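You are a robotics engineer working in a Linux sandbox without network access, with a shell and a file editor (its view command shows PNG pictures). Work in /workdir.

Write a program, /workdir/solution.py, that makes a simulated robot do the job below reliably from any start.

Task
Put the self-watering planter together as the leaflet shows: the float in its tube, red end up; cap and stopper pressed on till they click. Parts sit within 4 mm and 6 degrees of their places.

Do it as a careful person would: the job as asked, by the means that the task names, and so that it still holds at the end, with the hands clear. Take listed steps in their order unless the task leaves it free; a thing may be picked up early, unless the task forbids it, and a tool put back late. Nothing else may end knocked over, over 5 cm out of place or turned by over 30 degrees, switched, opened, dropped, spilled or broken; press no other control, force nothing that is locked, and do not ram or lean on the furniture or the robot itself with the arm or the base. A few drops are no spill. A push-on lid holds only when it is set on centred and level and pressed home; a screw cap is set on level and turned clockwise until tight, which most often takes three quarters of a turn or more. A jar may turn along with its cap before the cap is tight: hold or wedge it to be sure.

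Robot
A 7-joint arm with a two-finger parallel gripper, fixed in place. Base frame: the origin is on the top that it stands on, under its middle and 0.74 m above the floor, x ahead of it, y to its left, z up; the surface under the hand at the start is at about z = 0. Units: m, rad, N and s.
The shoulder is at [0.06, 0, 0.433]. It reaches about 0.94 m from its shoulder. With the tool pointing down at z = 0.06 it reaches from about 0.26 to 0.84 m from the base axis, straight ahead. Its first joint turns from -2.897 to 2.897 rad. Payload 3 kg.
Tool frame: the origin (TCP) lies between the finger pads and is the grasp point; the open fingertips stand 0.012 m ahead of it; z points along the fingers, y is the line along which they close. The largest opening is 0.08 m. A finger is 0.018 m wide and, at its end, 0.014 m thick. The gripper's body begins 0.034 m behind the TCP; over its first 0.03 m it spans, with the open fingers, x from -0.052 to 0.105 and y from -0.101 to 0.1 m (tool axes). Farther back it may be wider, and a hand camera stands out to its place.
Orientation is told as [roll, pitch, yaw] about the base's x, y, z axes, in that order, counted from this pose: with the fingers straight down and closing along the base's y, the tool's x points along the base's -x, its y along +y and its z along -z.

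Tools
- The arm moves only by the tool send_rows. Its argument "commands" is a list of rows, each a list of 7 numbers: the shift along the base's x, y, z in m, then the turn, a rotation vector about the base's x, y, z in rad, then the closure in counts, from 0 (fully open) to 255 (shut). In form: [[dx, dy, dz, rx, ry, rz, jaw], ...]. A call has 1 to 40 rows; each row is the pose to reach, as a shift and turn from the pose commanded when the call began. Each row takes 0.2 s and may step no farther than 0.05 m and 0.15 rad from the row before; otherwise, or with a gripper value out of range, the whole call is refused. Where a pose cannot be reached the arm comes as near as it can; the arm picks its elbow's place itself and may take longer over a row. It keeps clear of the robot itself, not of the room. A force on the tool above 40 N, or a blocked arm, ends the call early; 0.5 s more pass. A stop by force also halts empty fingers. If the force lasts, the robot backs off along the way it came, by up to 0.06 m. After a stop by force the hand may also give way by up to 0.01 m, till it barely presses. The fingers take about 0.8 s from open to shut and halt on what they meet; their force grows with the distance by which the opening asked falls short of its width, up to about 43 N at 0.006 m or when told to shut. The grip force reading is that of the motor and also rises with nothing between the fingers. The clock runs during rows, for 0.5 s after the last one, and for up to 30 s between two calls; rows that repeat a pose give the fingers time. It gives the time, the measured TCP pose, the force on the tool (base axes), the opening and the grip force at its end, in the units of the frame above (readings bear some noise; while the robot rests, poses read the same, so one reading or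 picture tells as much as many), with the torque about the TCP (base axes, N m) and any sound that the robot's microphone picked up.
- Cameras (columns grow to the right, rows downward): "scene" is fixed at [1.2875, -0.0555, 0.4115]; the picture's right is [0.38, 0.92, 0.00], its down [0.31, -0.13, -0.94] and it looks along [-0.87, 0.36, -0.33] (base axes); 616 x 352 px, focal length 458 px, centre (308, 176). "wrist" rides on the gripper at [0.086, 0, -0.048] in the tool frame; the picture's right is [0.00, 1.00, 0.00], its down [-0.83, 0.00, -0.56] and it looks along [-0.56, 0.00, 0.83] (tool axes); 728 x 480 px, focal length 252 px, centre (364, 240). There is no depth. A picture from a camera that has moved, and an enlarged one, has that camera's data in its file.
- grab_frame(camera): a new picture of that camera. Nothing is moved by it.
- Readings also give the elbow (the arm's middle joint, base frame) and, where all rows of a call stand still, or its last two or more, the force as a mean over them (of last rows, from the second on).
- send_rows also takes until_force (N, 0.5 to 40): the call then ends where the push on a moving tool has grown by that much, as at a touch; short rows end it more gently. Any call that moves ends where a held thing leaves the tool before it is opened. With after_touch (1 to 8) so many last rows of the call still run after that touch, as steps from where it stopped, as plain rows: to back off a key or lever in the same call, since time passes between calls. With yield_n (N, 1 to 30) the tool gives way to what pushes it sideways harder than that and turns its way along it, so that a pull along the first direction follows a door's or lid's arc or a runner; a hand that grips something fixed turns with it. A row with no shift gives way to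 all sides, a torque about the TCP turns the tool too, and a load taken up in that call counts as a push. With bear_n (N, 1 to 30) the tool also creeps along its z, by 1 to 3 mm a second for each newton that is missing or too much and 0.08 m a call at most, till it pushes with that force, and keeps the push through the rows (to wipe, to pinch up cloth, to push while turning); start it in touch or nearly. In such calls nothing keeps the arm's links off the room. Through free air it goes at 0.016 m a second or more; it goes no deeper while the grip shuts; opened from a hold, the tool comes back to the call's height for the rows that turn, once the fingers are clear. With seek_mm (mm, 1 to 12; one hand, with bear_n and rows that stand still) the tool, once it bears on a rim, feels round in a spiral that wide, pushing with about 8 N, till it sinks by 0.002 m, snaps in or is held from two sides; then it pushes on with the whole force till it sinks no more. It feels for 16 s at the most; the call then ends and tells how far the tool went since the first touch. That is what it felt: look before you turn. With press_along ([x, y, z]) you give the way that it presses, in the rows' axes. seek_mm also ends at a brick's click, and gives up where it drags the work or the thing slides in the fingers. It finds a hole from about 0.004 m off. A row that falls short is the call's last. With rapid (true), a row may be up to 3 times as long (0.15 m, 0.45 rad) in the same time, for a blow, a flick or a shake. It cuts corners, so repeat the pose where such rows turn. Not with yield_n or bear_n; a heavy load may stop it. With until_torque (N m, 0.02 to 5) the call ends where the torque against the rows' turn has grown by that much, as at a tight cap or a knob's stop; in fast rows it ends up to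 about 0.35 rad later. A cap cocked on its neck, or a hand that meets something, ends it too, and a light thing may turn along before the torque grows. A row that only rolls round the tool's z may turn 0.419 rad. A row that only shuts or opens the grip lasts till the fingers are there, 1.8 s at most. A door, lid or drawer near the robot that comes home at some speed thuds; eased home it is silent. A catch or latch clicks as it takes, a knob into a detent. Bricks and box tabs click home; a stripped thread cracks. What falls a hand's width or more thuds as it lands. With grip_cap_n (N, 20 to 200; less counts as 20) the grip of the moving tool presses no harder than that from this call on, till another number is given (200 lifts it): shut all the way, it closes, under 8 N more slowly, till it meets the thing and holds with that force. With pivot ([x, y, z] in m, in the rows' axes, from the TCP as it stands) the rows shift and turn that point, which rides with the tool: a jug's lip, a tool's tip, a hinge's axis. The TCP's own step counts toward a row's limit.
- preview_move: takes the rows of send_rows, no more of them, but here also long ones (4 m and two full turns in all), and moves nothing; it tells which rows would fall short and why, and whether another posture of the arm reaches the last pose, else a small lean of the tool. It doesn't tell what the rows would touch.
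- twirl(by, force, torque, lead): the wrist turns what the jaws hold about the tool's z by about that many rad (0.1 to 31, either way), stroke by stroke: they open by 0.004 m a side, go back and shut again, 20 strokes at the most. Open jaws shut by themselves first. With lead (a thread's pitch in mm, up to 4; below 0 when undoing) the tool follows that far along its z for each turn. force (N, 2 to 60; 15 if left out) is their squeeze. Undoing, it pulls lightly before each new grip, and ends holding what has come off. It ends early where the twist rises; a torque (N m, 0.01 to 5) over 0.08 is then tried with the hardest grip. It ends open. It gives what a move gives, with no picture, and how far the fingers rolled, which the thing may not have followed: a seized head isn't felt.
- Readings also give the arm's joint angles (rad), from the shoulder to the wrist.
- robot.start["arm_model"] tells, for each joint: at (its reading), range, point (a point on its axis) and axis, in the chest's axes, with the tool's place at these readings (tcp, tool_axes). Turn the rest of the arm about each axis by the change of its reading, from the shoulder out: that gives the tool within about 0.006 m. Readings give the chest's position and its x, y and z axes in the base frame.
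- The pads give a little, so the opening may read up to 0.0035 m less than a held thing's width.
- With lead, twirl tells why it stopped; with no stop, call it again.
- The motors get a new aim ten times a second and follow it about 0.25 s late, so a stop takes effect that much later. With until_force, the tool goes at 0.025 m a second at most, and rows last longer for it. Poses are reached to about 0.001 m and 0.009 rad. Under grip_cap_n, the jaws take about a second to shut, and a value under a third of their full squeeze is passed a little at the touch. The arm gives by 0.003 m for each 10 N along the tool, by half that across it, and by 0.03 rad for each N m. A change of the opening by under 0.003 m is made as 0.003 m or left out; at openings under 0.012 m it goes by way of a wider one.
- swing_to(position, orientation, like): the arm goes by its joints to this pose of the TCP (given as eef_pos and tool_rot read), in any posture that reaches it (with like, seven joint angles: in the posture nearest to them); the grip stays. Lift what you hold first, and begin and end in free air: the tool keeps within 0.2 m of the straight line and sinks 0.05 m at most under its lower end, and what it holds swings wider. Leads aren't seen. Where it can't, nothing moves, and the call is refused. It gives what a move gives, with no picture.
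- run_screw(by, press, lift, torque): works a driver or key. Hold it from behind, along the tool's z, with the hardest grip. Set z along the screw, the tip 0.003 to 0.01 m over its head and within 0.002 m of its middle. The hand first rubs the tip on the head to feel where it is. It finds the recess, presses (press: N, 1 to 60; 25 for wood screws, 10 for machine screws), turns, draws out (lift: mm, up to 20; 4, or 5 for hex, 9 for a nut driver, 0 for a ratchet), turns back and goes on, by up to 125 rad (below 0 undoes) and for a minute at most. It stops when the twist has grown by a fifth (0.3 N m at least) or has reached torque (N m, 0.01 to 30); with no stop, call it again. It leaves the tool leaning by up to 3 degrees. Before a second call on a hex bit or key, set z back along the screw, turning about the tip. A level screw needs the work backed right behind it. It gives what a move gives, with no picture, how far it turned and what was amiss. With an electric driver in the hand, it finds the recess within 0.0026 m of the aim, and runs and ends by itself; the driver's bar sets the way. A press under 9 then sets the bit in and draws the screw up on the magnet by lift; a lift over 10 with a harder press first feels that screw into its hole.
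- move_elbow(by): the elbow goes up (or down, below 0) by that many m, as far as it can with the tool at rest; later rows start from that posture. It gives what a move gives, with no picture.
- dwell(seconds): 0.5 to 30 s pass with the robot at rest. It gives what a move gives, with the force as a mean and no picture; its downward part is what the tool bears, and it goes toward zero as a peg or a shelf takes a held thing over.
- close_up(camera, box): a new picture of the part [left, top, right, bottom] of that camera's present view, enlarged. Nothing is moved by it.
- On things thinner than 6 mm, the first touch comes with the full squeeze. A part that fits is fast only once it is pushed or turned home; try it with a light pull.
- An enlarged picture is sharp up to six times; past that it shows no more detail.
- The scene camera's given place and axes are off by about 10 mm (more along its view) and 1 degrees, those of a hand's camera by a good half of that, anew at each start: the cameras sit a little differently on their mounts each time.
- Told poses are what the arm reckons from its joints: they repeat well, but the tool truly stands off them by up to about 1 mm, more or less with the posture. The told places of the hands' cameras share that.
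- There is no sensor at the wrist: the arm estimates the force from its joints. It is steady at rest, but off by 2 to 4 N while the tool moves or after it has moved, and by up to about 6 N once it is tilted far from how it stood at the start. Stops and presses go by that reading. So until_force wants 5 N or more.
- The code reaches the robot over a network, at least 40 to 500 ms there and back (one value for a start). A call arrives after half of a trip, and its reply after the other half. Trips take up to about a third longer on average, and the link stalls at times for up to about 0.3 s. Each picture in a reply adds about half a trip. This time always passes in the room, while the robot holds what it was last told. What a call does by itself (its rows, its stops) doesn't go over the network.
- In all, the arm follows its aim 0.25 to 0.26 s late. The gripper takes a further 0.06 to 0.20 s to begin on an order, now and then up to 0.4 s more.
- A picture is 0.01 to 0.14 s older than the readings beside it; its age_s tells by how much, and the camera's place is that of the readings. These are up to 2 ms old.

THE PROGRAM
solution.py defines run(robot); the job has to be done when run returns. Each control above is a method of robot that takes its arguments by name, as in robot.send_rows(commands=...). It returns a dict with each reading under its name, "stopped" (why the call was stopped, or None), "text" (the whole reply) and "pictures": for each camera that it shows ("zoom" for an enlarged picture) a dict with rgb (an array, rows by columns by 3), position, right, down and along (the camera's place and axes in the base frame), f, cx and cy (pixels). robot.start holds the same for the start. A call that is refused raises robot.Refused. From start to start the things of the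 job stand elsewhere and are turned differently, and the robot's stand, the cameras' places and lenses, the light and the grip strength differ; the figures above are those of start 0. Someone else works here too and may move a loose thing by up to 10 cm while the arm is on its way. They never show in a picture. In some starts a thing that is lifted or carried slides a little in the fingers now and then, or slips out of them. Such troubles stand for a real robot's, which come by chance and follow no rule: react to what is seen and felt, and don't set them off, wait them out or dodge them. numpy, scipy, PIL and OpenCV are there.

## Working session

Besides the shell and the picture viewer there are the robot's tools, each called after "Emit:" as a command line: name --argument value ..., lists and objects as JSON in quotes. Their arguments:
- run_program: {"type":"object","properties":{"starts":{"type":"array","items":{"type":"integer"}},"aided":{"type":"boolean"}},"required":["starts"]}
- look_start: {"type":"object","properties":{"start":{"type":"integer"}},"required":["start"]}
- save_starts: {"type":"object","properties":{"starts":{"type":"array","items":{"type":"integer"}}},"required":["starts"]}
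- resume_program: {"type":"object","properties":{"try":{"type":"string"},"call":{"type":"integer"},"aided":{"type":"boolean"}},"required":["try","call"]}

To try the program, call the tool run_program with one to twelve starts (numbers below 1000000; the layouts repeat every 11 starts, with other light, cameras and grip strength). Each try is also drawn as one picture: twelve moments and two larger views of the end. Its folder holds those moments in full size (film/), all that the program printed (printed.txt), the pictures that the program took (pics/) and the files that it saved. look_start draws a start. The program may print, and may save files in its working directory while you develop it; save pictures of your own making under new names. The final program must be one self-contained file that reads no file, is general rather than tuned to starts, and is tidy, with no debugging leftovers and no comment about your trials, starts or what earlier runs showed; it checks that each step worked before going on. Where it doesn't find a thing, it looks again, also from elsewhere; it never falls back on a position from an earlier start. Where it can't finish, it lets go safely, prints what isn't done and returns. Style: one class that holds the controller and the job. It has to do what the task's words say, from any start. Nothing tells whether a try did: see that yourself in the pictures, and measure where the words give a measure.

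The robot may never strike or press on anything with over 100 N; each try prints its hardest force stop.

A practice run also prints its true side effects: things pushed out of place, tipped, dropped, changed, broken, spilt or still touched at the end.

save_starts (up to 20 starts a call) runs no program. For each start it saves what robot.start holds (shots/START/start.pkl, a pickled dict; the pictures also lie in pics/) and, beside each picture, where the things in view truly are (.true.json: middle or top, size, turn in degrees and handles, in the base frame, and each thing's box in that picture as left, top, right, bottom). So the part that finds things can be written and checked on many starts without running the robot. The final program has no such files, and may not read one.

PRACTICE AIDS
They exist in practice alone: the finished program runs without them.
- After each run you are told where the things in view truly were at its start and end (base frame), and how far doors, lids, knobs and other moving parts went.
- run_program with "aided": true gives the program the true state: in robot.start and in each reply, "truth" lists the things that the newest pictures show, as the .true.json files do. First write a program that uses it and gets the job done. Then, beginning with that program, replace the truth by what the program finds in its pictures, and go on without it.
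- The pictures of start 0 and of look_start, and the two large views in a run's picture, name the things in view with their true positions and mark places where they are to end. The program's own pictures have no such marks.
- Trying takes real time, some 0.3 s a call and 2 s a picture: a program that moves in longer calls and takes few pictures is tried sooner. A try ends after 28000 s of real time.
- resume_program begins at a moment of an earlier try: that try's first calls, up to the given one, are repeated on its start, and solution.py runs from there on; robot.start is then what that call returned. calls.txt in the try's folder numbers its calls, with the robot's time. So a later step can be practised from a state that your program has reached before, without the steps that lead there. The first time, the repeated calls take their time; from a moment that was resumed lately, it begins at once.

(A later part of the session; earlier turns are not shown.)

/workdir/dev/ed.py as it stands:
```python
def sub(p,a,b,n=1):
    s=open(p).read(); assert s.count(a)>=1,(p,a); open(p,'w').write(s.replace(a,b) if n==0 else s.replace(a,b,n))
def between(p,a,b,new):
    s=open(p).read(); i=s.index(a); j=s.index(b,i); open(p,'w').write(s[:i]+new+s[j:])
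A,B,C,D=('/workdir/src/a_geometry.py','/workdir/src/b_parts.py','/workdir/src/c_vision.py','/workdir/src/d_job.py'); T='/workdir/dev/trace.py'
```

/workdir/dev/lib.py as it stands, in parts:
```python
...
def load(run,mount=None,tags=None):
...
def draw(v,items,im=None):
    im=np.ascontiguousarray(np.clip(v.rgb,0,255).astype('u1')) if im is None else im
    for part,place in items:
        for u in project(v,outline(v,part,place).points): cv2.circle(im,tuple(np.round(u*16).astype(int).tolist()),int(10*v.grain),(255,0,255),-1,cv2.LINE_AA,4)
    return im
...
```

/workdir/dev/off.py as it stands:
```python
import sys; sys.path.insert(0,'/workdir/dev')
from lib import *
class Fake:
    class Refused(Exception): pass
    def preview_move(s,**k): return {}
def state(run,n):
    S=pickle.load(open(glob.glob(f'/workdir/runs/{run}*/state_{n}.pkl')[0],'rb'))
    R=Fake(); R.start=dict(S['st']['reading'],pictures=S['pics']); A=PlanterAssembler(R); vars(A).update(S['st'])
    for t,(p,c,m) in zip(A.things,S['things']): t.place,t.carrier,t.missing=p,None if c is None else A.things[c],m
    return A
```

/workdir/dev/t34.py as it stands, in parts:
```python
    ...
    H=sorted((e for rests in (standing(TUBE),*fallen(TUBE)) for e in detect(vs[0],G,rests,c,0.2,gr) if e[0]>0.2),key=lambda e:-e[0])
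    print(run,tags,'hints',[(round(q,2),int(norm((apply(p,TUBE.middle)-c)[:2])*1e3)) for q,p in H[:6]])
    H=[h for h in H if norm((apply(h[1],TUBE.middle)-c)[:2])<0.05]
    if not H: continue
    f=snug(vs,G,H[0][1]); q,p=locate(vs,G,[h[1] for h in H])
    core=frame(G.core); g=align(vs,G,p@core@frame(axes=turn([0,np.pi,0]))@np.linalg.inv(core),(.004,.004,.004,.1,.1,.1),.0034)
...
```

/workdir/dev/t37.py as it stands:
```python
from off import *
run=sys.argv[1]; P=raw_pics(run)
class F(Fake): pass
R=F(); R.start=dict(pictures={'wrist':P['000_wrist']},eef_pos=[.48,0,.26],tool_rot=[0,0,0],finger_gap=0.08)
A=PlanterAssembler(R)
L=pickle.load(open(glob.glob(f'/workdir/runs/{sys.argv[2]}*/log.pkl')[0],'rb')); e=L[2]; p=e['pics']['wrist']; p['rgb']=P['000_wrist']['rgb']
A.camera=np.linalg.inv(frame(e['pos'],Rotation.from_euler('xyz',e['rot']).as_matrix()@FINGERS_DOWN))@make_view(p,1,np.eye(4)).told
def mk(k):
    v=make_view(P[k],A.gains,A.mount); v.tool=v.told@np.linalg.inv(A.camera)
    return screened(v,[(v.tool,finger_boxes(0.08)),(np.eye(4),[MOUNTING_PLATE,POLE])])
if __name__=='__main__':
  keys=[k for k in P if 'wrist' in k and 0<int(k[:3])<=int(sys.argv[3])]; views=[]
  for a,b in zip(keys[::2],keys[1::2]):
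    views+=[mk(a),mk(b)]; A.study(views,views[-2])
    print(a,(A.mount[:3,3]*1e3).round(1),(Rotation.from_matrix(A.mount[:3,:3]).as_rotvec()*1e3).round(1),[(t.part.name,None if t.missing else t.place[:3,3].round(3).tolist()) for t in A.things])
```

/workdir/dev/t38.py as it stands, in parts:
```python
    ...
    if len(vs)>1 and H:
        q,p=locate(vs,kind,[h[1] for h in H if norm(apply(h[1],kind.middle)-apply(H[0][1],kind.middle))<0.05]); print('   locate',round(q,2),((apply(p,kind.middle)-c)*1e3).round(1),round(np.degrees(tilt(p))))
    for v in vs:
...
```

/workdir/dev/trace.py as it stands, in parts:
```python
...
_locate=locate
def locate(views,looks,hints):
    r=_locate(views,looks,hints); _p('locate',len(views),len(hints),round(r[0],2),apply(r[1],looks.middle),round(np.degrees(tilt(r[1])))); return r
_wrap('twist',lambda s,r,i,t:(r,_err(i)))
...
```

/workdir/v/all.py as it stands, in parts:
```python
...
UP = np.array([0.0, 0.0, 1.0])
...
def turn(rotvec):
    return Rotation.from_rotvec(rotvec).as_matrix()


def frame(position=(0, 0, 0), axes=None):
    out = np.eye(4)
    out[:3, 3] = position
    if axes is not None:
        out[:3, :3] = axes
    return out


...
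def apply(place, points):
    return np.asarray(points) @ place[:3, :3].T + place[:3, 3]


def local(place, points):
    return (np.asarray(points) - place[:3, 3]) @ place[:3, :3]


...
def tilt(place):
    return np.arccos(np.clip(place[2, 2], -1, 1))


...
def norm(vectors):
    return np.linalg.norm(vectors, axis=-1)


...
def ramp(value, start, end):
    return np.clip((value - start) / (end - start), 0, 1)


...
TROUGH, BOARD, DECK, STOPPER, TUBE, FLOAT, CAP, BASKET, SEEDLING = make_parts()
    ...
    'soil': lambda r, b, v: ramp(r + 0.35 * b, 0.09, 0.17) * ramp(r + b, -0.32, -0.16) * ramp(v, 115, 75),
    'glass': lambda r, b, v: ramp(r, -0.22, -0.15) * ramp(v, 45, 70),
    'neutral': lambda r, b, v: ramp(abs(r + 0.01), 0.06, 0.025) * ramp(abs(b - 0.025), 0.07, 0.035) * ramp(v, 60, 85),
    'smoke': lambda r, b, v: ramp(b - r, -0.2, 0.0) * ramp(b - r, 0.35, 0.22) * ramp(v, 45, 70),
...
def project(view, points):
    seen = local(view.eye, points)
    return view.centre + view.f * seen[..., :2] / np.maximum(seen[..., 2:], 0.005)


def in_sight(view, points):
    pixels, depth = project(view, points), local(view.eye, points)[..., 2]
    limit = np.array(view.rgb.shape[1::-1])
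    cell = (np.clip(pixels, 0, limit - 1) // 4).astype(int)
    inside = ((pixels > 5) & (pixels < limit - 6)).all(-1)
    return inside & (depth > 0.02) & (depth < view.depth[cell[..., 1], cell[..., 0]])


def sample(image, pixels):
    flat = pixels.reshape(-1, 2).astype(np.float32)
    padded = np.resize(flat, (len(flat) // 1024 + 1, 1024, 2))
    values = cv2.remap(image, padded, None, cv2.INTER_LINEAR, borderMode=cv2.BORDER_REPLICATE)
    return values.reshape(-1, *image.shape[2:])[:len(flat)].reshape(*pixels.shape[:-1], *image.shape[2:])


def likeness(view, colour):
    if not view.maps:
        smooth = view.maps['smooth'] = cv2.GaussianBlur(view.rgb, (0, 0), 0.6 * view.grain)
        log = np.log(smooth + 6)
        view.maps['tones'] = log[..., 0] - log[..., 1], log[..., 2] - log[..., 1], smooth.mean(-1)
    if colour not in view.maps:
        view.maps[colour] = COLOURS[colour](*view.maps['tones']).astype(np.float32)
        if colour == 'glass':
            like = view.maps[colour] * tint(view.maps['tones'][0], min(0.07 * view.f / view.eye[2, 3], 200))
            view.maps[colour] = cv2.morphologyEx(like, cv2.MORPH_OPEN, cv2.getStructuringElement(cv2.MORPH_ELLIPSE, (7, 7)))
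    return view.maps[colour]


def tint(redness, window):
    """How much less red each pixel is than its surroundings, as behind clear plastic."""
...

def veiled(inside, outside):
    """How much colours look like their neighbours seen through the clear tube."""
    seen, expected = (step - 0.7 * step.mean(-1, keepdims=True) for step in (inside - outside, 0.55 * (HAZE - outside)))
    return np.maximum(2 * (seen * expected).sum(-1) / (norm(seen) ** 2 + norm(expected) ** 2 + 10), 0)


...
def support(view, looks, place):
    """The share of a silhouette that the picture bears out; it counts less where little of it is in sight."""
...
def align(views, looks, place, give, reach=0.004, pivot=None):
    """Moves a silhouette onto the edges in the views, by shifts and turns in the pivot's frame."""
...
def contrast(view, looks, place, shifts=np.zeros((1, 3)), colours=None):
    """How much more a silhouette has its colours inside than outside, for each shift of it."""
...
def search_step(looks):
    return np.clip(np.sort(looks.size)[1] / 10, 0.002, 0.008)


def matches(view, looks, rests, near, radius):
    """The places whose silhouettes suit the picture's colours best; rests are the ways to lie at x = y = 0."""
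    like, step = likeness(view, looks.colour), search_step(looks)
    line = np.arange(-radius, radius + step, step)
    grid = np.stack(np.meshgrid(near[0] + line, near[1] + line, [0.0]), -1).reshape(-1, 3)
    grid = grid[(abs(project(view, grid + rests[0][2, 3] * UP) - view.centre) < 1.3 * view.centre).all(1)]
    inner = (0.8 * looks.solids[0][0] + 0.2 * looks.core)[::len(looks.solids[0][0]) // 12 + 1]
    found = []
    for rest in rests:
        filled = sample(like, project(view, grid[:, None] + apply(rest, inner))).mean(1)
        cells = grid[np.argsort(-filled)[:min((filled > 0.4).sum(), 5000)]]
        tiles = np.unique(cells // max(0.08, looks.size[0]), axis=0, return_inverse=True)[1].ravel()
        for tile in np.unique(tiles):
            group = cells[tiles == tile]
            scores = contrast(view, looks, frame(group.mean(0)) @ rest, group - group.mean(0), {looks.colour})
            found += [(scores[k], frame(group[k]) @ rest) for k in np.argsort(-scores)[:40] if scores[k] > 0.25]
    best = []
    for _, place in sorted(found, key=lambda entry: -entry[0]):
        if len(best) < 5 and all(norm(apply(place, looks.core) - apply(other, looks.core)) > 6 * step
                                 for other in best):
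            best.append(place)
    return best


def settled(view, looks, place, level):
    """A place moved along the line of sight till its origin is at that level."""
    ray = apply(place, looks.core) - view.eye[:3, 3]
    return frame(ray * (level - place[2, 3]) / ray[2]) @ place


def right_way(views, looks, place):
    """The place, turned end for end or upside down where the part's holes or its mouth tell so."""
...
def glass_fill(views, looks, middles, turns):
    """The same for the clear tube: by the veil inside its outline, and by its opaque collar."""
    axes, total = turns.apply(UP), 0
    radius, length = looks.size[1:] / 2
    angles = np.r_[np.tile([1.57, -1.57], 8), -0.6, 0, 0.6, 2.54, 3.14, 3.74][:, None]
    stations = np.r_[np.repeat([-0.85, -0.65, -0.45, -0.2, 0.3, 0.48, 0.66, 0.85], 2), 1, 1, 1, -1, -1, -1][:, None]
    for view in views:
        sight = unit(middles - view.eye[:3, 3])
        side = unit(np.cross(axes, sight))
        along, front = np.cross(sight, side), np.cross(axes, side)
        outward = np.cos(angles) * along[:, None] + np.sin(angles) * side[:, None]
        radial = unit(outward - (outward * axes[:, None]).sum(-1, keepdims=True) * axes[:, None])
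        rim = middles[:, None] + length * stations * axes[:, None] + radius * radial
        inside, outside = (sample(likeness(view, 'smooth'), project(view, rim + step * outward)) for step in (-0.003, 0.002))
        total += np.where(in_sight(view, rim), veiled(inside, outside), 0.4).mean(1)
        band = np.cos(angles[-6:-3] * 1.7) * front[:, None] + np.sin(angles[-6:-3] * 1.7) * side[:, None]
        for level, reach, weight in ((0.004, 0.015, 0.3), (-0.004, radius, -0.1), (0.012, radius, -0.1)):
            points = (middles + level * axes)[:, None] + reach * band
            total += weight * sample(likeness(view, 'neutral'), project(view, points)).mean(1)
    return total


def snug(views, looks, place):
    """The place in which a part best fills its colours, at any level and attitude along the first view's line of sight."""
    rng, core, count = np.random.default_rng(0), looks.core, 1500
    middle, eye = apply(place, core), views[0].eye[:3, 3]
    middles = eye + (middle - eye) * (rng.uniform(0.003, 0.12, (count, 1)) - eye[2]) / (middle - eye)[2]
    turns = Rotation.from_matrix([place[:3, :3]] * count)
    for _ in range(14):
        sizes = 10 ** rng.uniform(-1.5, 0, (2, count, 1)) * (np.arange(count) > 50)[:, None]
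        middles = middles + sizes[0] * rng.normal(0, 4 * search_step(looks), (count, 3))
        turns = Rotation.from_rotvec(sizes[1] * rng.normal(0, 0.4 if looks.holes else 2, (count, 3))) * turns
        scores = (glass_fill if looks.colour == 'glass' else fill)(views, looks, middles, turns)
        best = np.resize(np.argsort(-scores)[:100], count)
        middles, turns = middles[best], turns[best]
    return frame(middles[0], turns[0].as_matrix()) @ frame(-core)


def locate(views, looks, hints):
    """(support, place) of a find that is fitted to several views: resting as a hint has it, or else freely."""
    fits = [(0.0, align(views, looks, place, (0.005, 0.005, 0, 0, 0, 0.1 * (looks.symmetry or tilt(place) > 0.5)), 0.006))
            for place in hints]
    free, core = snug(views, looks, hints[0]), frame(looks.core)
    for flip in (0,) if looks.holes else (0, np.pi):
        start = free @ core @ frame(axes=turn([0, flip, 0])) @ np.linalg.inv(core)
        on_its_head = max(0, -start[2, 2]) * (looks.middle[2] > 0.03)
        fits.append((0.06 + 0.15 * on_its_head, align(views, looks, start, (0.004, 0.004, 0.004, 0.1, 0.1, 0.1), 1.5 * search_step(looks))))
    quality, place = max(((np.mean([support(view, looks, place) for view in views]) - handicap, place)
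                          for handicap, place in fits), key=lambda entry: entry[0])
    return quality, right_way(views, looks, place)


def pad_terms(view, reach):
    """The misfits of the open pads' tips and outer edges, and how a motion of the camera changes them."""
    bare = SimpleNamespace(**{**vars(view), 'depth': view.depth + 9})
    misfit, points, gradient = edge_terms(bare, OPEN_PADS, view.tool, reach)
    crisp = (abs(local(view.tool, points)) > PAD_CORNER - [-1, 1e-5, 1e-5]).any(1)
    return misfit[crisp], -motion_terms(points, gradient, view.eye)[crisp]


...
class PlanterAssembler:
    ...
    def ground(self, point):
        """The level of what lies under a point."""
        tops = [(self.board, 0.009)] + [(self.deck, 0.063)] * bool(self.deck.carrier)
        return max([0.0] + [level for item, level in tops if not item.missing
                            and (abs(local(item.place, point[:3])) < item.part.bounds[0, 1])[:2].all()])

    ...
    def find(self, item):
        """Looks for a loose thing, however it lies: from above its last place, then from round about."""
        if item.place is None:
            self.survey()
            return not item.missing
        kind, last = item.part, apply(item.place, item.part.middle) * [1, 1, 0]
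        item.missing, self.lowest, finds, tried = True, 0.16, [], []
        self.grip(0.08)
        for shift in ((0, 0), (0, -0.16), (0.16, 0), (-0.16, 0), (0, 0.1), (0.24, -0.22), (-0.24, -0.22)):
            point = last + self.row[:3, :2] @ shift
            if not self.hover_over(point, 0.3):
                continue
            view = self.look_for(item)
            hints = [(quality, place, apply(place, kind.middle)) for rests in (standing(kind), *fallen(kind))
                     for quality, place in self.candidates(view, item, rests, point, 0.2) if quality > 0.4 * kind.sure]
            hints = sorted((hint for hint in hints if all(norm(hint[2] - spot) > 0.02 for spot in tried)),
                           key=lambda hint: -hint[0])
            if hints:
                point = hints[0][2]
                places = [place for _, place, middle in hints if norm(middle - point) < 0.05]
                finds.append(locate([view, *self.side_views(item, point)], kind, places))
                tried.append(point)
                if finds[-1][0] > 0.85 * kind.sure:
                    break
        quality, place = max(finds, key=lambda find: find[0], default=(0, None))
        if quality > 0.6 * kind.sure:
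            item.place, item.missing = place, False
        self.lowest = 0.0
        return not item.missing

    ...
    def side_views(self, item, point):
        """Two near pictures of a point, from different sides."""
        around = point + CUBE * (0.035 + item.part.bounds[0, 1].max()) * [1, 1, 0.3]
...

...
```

View /workdir/v/a.png

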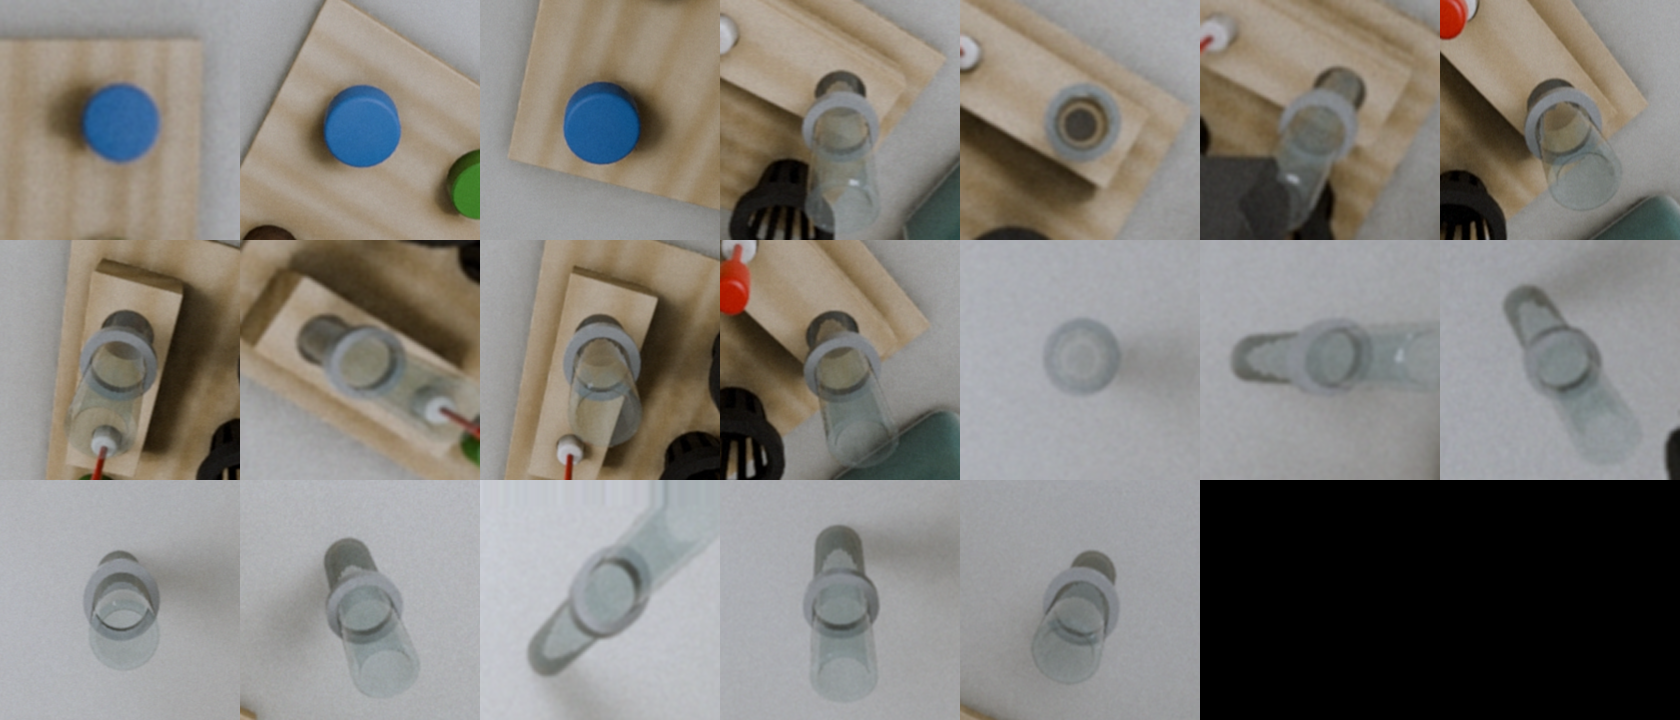

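```bash
cd /workdir; cat > dev/t39.py <<'E'
from off import *
ims=[]
for run,tags in (('032_start23',('c62','c81','c84')),('032_start22',('c49','c69','c72'))):
    V=load(run,tags=tags)
    for t in tags:
        v=V[t]; T=[x for x in v.truth if x['name']=='gauge tube'][0]; c=np.array(T['centre']); p=dict(v.e['places'])['tube']
        f=align([v],TUBE,p,(.005,.005,0,0,0,0)); g=align([v],TUBE,frame(c-TUBE.middle),(.005,.005,0,0,0,0))
        print(t,[(((apply(x,TUBE.middle)-c)*1e3).round(1).tolist(),round(support(v,TUBE,x),2)) for x in (p,f,g)])
        u=project(v,c); r=int(0.05*v.f/local(v.eye,c)[2])
        im=cv2.getRectSubPix(draw(v,[(TUBE,f)]),(2*r,2*r),tuple(map(float,u))); ims.append(cv2.resize(im,(300,300),interpolation=cv2.INTER_CUBIC))
cv2.imwrite('/workdir/v/a.png',np.hstack(ims)[:,:,::-1])
E
cd dev; python3 t39.py
```

```text
c62 [([-1.0, 0.6, -0.0], np.float64(0.43)), ([-5.3, 1.4, -0.0], np.float64(0.57)), ([-5.3, 1.4, 0.0], np.float64(0.57))]
c81 [([-5.4, 1.4, -0.0], np.float64(0.3)), ([-4.2, 2.2, -0.0], np.float64(0.44)), ([-1.0, 1.1, 0.0], np.float64(0.62))]
c84 [([-4.2, 2.1, -0.0], np.float64(0.21)), ([-1.2, 1.1, -0.0], np.float64(0.55)), ([-1.1, 1.2, 0.0], np.float64(0.55))]
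c49 [([0.1, -0.1, 0.0], 0.0), ([0.1, -0.1, 0.0], 0.0), ([0.0, 0.0, 0.0], 0.0)]
c69 [([0.1, -0.1, 0.0], np.float64(0.68)), ([0.5, 0.2, 0.0], np.float64(0.69)), ([0.5, 0.2, 0.0], np.float64(0.69))]
c72 [([0.5, 0.2, 0.0], np.float64(0.61)), ([0.6, 0.4, 0.0], np.float64(0.61)), ([0.6, 0.4, 0.0], np.float64(0.62))]
```

View /workdir/v/a.png

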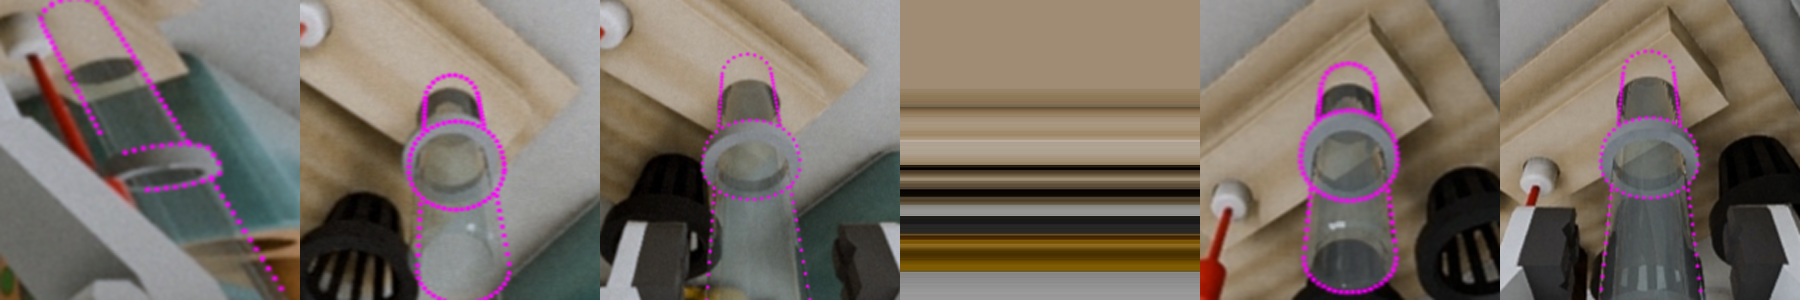

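```bash
cd /workdir; python3 - <<'E'
exec(open('dev/ed.py').read())
sub(C,"""    'glass': lambda r, b, v: ramp(r, -0.22, -0.15) * ramp(v, 45, 70),
""","")
between(C,"        if colour == 'glass':\n","def veiled(","    return view.maps[colour]\n\n\n")
between(C,"def matches(","def settled(",'''def colour_scores(view, looks, rest, grid):
    """How well a part that lies so suits the picture's colours at each point of a grid."""
    inner = (0.8 * looks.solids[0][0] + 0.2 * looks.core)[::len(looks.solids[0][0]) // 12 + 1]
    filled = sample(likeness(view, looks.colour), project(view, grid[:, None] + apply(rest, inner))).mean(1)
    cells, scores = np.argsort(-filled)[:min((filled > 0.4).sum(), 5000)], np.zeros(len(grid))
    tiles = np.unique(grid[cells] // max(0.08, looks.size[0]), axis=0, return_inverse=True)[1].ravel()
    for tile in np.unique(tiles):
        group = grid[cells[tiles == tile]]
        scores[cells[tiles == tile]] = contrast(view, looks, frame(group.mean(0)) @ rest, group - group.mean(0), {looks.colour})
    return scores


def glass_scores(view, looks, rest, grid):
    return glass_fill([view], looks, grid + apply(rest, looks.core), Rotation.from_matrix([rest[:3, :3]] * len(grid))) - 0.2


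def matches(view, looks, rests, near, radius):
    """The few places whose silhouettes suit the picture best; rests are the ways to lie at x = y = 0."""
    score, step = (glass_scores, 0.004) if looks.colour == 'glass' else (colour_scores, search_step(looks))
    line = np.arange(-radius, radius + step, step)
    grid = np.stack(np.meshgrid(near[0] + line, near[1] + line, [0.0]), -1).reshape(-1, 3)
    grid = grid[(abs(project(view, grid + rests[0][2, 3] * UP) - view.centre) < 1.3 * view.centre).all(1)]
    scores, best = np.array([score(view, looks, rest, grid) for rest in rests if len(grid)]), []
    while len(best) < 5 and scores.max(initial=0) > 0.25:
        index, cell = np.unravel_index(scores.argmax(), scores.shape)
        best.append(frame(grid[cell]) @ rests[index])
        for row, rest in zip(scores, rests):
            row[norm(grid + apply(rest, looks.core) - apply(best[-1], looks.core)) < 6 * step] = 0
    return best


''')
sub(C,"np.where(in_sight(view, rim), veiled(inside, outside), 0.4)","np.where(in_sight(view, rim), veiled(inside, outside), 0.25)")
between(C,"def locate(","def pad_terms(",'''def locate(views, looks, hints, ground):
    """(support, place) of a find that is fitted to several views: resting as a hint has it, or else freely.

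    A place counts less where the part is upside down, or hasn't the ground right under it.
    """
    points, core = np.vstack([solid for solid, _ in looks.solids]), frame(looks.core)

    def quality(place):
        aloft = abs(apply(place, points)[:, 2].min() - ground(apply(place, looks.core)))
        doubt = 0.15 * ramp(aloft, 0.002, 0.007) + max(0, -place[2, 2]) * (0.2 if looks.middle[2] > 0.03 else 0.03)
        return np.mean([support(view, looks, place) for view in views]) - doubt

    fits = [align(views, looks, place, (0.005, 0.005, 0, 0, 0, 0.1 * (looks.symmetry or tilt(place) > 0.5)), 0.006)
            for place in hints]
    rated, free = [(quality(place), place) for place in fits], snug(views, looks, hints[0])
    for flip in (0,) if looks.holes else (0, np.pi):
        start = free @ core @ frame(axes=turn([0, flip, 0])) @ np.linalg.inv(core)
        place = align(views, looks, start, (0.004, 0.004, 0.004, 0.1, 0.1, 0.1), 1.5 * search_step(looks))
        rated.append((quality(place) - 0.06, place))
    place = max(rated, key=lambda entry: entry[0])[1]
    return np.mean([support(view, looks, place) for view in views]), right_way(views, looks, place)


''')
sub(D,"locate([view, *self.side_views(item, point)], kind, places)","locate([view, *self.side_views(item, point)], kind, places, self.ground)")
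sub(T,"def locate(views,looks,hints):\n    r=_locate(views,looks,hints)","def locate(views,looks,hints,ground):\n    r=_locate(views,looks,hints,ground)")
E
sed -i 's/q,p=locate(vs,G,\[h\[1\] for h in H\])/q,p=locate(vs,G,[h[1] for h in H],gr)/; s/f=snug(vs,G,H\[0\]\[1\]); //; s/round(q,2),int/float(round(q,2)),int/' dev/t34.py; sed -i 's/<0.05\]); print/<0.05],lambda p:g); print/' dev/t38.py; cd dev; python3 t34.py | cut -c1-150; time python3 t38.py | grep -v "true support" | cut -c1-150
```

```text
030_start10 ('c143', 'c146', 'c149') hints [(0.46, 26), (0.45, 3), (0.42, 15), (0.39, 29), (0.37, 12), (0.35, 193)]
    q0.40 [  6.5  14.9 -42.8] 86 32 [ 0.01 -1.    0.07] 3.9s
    q0.41 [  6.5  14.4 -43.1] 94 32 [-0.01  1.   -0.07] 3.9s
030_start10 ('c193', 'c196', 'c199') hints [(0.7, 2), (0.49, 34), (0.46, 119), (0.44, 114), (0.43, 24), (0.41, 15)]
    q0.76 [-0.6 -1.   0.6] 30 32 [-0.5  -0.03  0.86] 3.9s
    q0.69 [-1.2 -0.7 -0.1] 148 32 [ 0.53  0.03 -0.85] 3.9s
029_start10 ('c134', 'c137', 'c140') hints [(0.45, 29), (0.41, 26), (0.4, 5), (0.4, 172), (0.32, 19), (0.32, 30)]
    q0.33 [ 2.2 -4.9 -5. ] 0 34 [0. 0. 1.] 3.6s
    q0.42 [ 2.4 -4.2 -5.3] 179 34 [-0.01 -0.01 -1.  ] 3.6s
030_start6 ('c131', 'c134', 'c137') hints [(0.47, 2), (0.44, 36), (0.42, 8), (0.4, 23), (0.38, 233), (0.36, 6)]
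    q0.85 [-1.2 -0.4  1.1] 90 90 [-0.92  0.4  -0.  ] 3.5s
    q0.72 [-1.4 -0.3  1.1] 90 90 [ 0.92 -0.4  -0.01] 3.5s
029_start6 ('c110', 'c113', 'c116') hints [(0.77, 2), (0.75, 0), (0.48, 23), (0.43, 34), (0.42, 36), (0.41, 12)]
    q0.75 [-1.5 -0.6  3.2] 86 90 [-0.98  0.19  0.07] 3.2s
    q0.74 [-2.7 -0.3 -0.1] 89 90 [ 0.98 -0.19  0.01] 3.2s
029_start6 ('c129', 'c132', 'c135') hints [(0.8, 2), (0.69, 9), (0.5, 12), (0.49, 22), (0.37, 36), (0.37, 12)]
    q0.76 [-1.5 -1.   3.2] 86 90 [-0.98  0.18  0.07] 3.3s
    q0.68 [-1.5 -1.   2.2] 93 90 [ 0.98 -0.18 -0.04] 3.3s
030_start10 ('c366', 'c369', 'c372') hints [(0.85, 1), (0.72, 1), (0.44, 23), (0.41, 25), (0.38, 20), (0.37, 25)]
    q0.89 [-1.2 -0.8  0.2] 86 86 [-1.    0.01  0.07] 3.5s
    q0.70 [-1.8 -0.8 -0.2] 95 86 [ 1.   -0.01 -0.08] 3.5s
027_start8 ('c168', 'c186', 'c192') hints [(0.86, 0), (0.76, 2), (0.47, 21), (0.45, 29), (0.43, 30), (0.36, 52)]
    q0.87 [ 0.5 -0.9  0.2] 86 86 [ 1.   -0.03  0.07] 3.6s
    q0.73 [ 1.  -1.  -0.1] 94 86 [-1.    0.03 -0.07] 3.6s
030_start10 ('c469', 'c472', 'c475') hints [(0.81, 1), (0.48, 27), (0.46, 38), (0.34, 51), (0.33, 54), (0.32, 23)]
    q0.83 [-1.2 -0.6  0. ] 0 0 [0. 0. 1.] 4.0s
    q0.71 [-1.2 -0.6  3. ] 180 0 [-0.  0. -1.] 4.1s
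029_start0 ('c236', 'c239', 'c242') hints [(0.53, 65), (0.53, 3), (0.51, 92), (0.48, 75), (0.48, 84), (0.4, 183)]
    q0.68 [-0.4 -0.2  3.6] 0 0 [-0.   -0.01  1.  ] 3.8s
    q0.72 [ 0.2 -0.3  6. ] 179 0 [ 0.02  0.01 -1.  ] 3.8s
[0.929 0.991 1.095]
   hints [(1.0, 1, 180), (0.85, 1, 0), (0.42, 2, 89), (0.41, 1, 89)]
   locate 0.85 [-1.2  0.6 -0. ] 0
   hints [(0.61, 1, 0), (0.41, 97, 86), (0.4, 99, 86), (0.36, 159, 86), (0.35, 75, 86), (0.34, 63, 86)]
   hints [(0.41, 10, 0), (0.37, 182, 86), (0.36, 185, 86), (0.35, 54, 86), (0.3, 195, 0), (0.29, 159, 86)]
   hints [(0.45, 227, 86), (0.35, 236, 0), (0.35, 3, 0), (0.32, 227, 86), (0.32, 278, 86), (0.31, 209, 86)]
   locate 0.21 [-184.1  133.6  -36.8] 86
   hints [(0.67, 0, 0), (0.49, 69, 86), (0.44, 35, 86), (0.42, 68, 86), (0.36, 32, 86), (0.35, 100, 86)]
   locate 0.61 [-0.4  0.3  0. ] 0
   hints [(0.46, 194, 86), (0.35, 4, 0), (0.33, 160, 86), (0.33, 150, 86), (0.32, 138, 86), (0.3, 133, 86)]
   hints [(0.79, 1, 0), (0.5, 38, 86), (0.47, 32, 86), (0.38, 86, 86), (0.33, 75, 86), (0.33, 81, 86)]
   hints [(0.86, 1, 0), (0.48, 24, 86), (0.46, 33, 86), (0.43, 198, 86), (0.43, 161, 86), (0.42, 28, 0)]
   locate 0.76 [-0.6  0.3  0. ] 0
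   hints [(0.97, 1, 0), (0.48, 32, 86), (0.44, 35, 86), (0.39, 63, 86), (0.34, 38, 0), (0.33, 124, 86)]
   locate 0.77 [-1.7  0.9  0. ] 0
real	0m29.225s
user	0m29.032s
sys	0m0.884s
```

```bash
cd /workdir; python3 - <<'E'
exec(open('dev/ed.py').read())
between(C,"def snug(","def locate(",'''def snug(views, looks, hints):
    """The place in which a part best fills its colours, at any level and attitude near the hints' lines of sight."""
    rng, eye, starts = np.random.default_rng(0), views[0].eye[:3, 3], np.resize(hints, (12000, 4, 4))
    sights = starts[:, :3, :3] @ looks.core + starts[:, :3, 3] - eye
    middles = eye + sights * (rng.uniform(0.003, 0.12, (len(starts), 1)) - eye[2]) / sights[:, 2:]
    turns = Rotation.from_matrix(starts[:, :3, :3])
    for kept in np.geomspace(600, 50, 14).astype(int):
        count = len(middles)
        sizes = 10 ** rng.uniform(-1.5, 0, (2, count, 1)) * (np.arange(count) > kept)[:, None]
        middles = middles + sizes[0] * rng.normal(0, 4 * search_step(looks), (count, 3))
        turns = Rotation.from_rotvec(sizes[1] * rng.normal(0, 0.4 if looks.holes else 2, (count, 3))) * turns
        scores = (glass_fill if looks.colour == 'glass' else fill)(views, looks, middles, turns)
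        best = np.resize(np.argsort(-scores)[:kept], 2500)
        middles, turns = middles[best], turns[best]
    return frame(middles[0], turns[0].as_matrix()) @ frame(-looks.core)


''')
sub(C,"snug(views, looks, hints[0])","snug(views, looks, hints)")
E
cd dev; python3 t34.py | cut -c1-150 | grep -v hints | awk 'NR%2==1'
```

```text
    q0.64 [-1.9 -0.9 -0.6] 30 32 [-0.5  -0.02  0.87] 3.6s
    q0.77 [-0.6 -1.   0.6] 30 32 [-0.5  -0.03  0.86] 3.5s
    q0.70 [-1.7 -1.  -0.3] 33 34 [-0.54  0.05  0.84] 3.7s
    q0.84 [-1.3 -0.5  1.3] 90 90 [-0.92  0.39  0.  ] 3.9s
    q0.75 [-1.5 -0.6  3.2] 86 90 [-0.98  0.19  0.07] 3.9s
    q0.83 [-1.7 -0.8  1.4] 89 90 [-0.98  0.18  0.01] 4.1s
    q0.89 [-1.2 -0.8  0.2] 86 86 [-1.    0.01  0.07] 4.2s
    q0.87 [ 0.5 -0.9  0.2] 86 86 [ 1.   -0.03  0.07] 4.1s
    q0.83 [-1.2 -0.6  0. ] 0 0 [0. 0. 1.] 4.7s
    q0.42 [-1.6  2.2  0. ] 0 0 [0. 0. 1.] 4.7s
```

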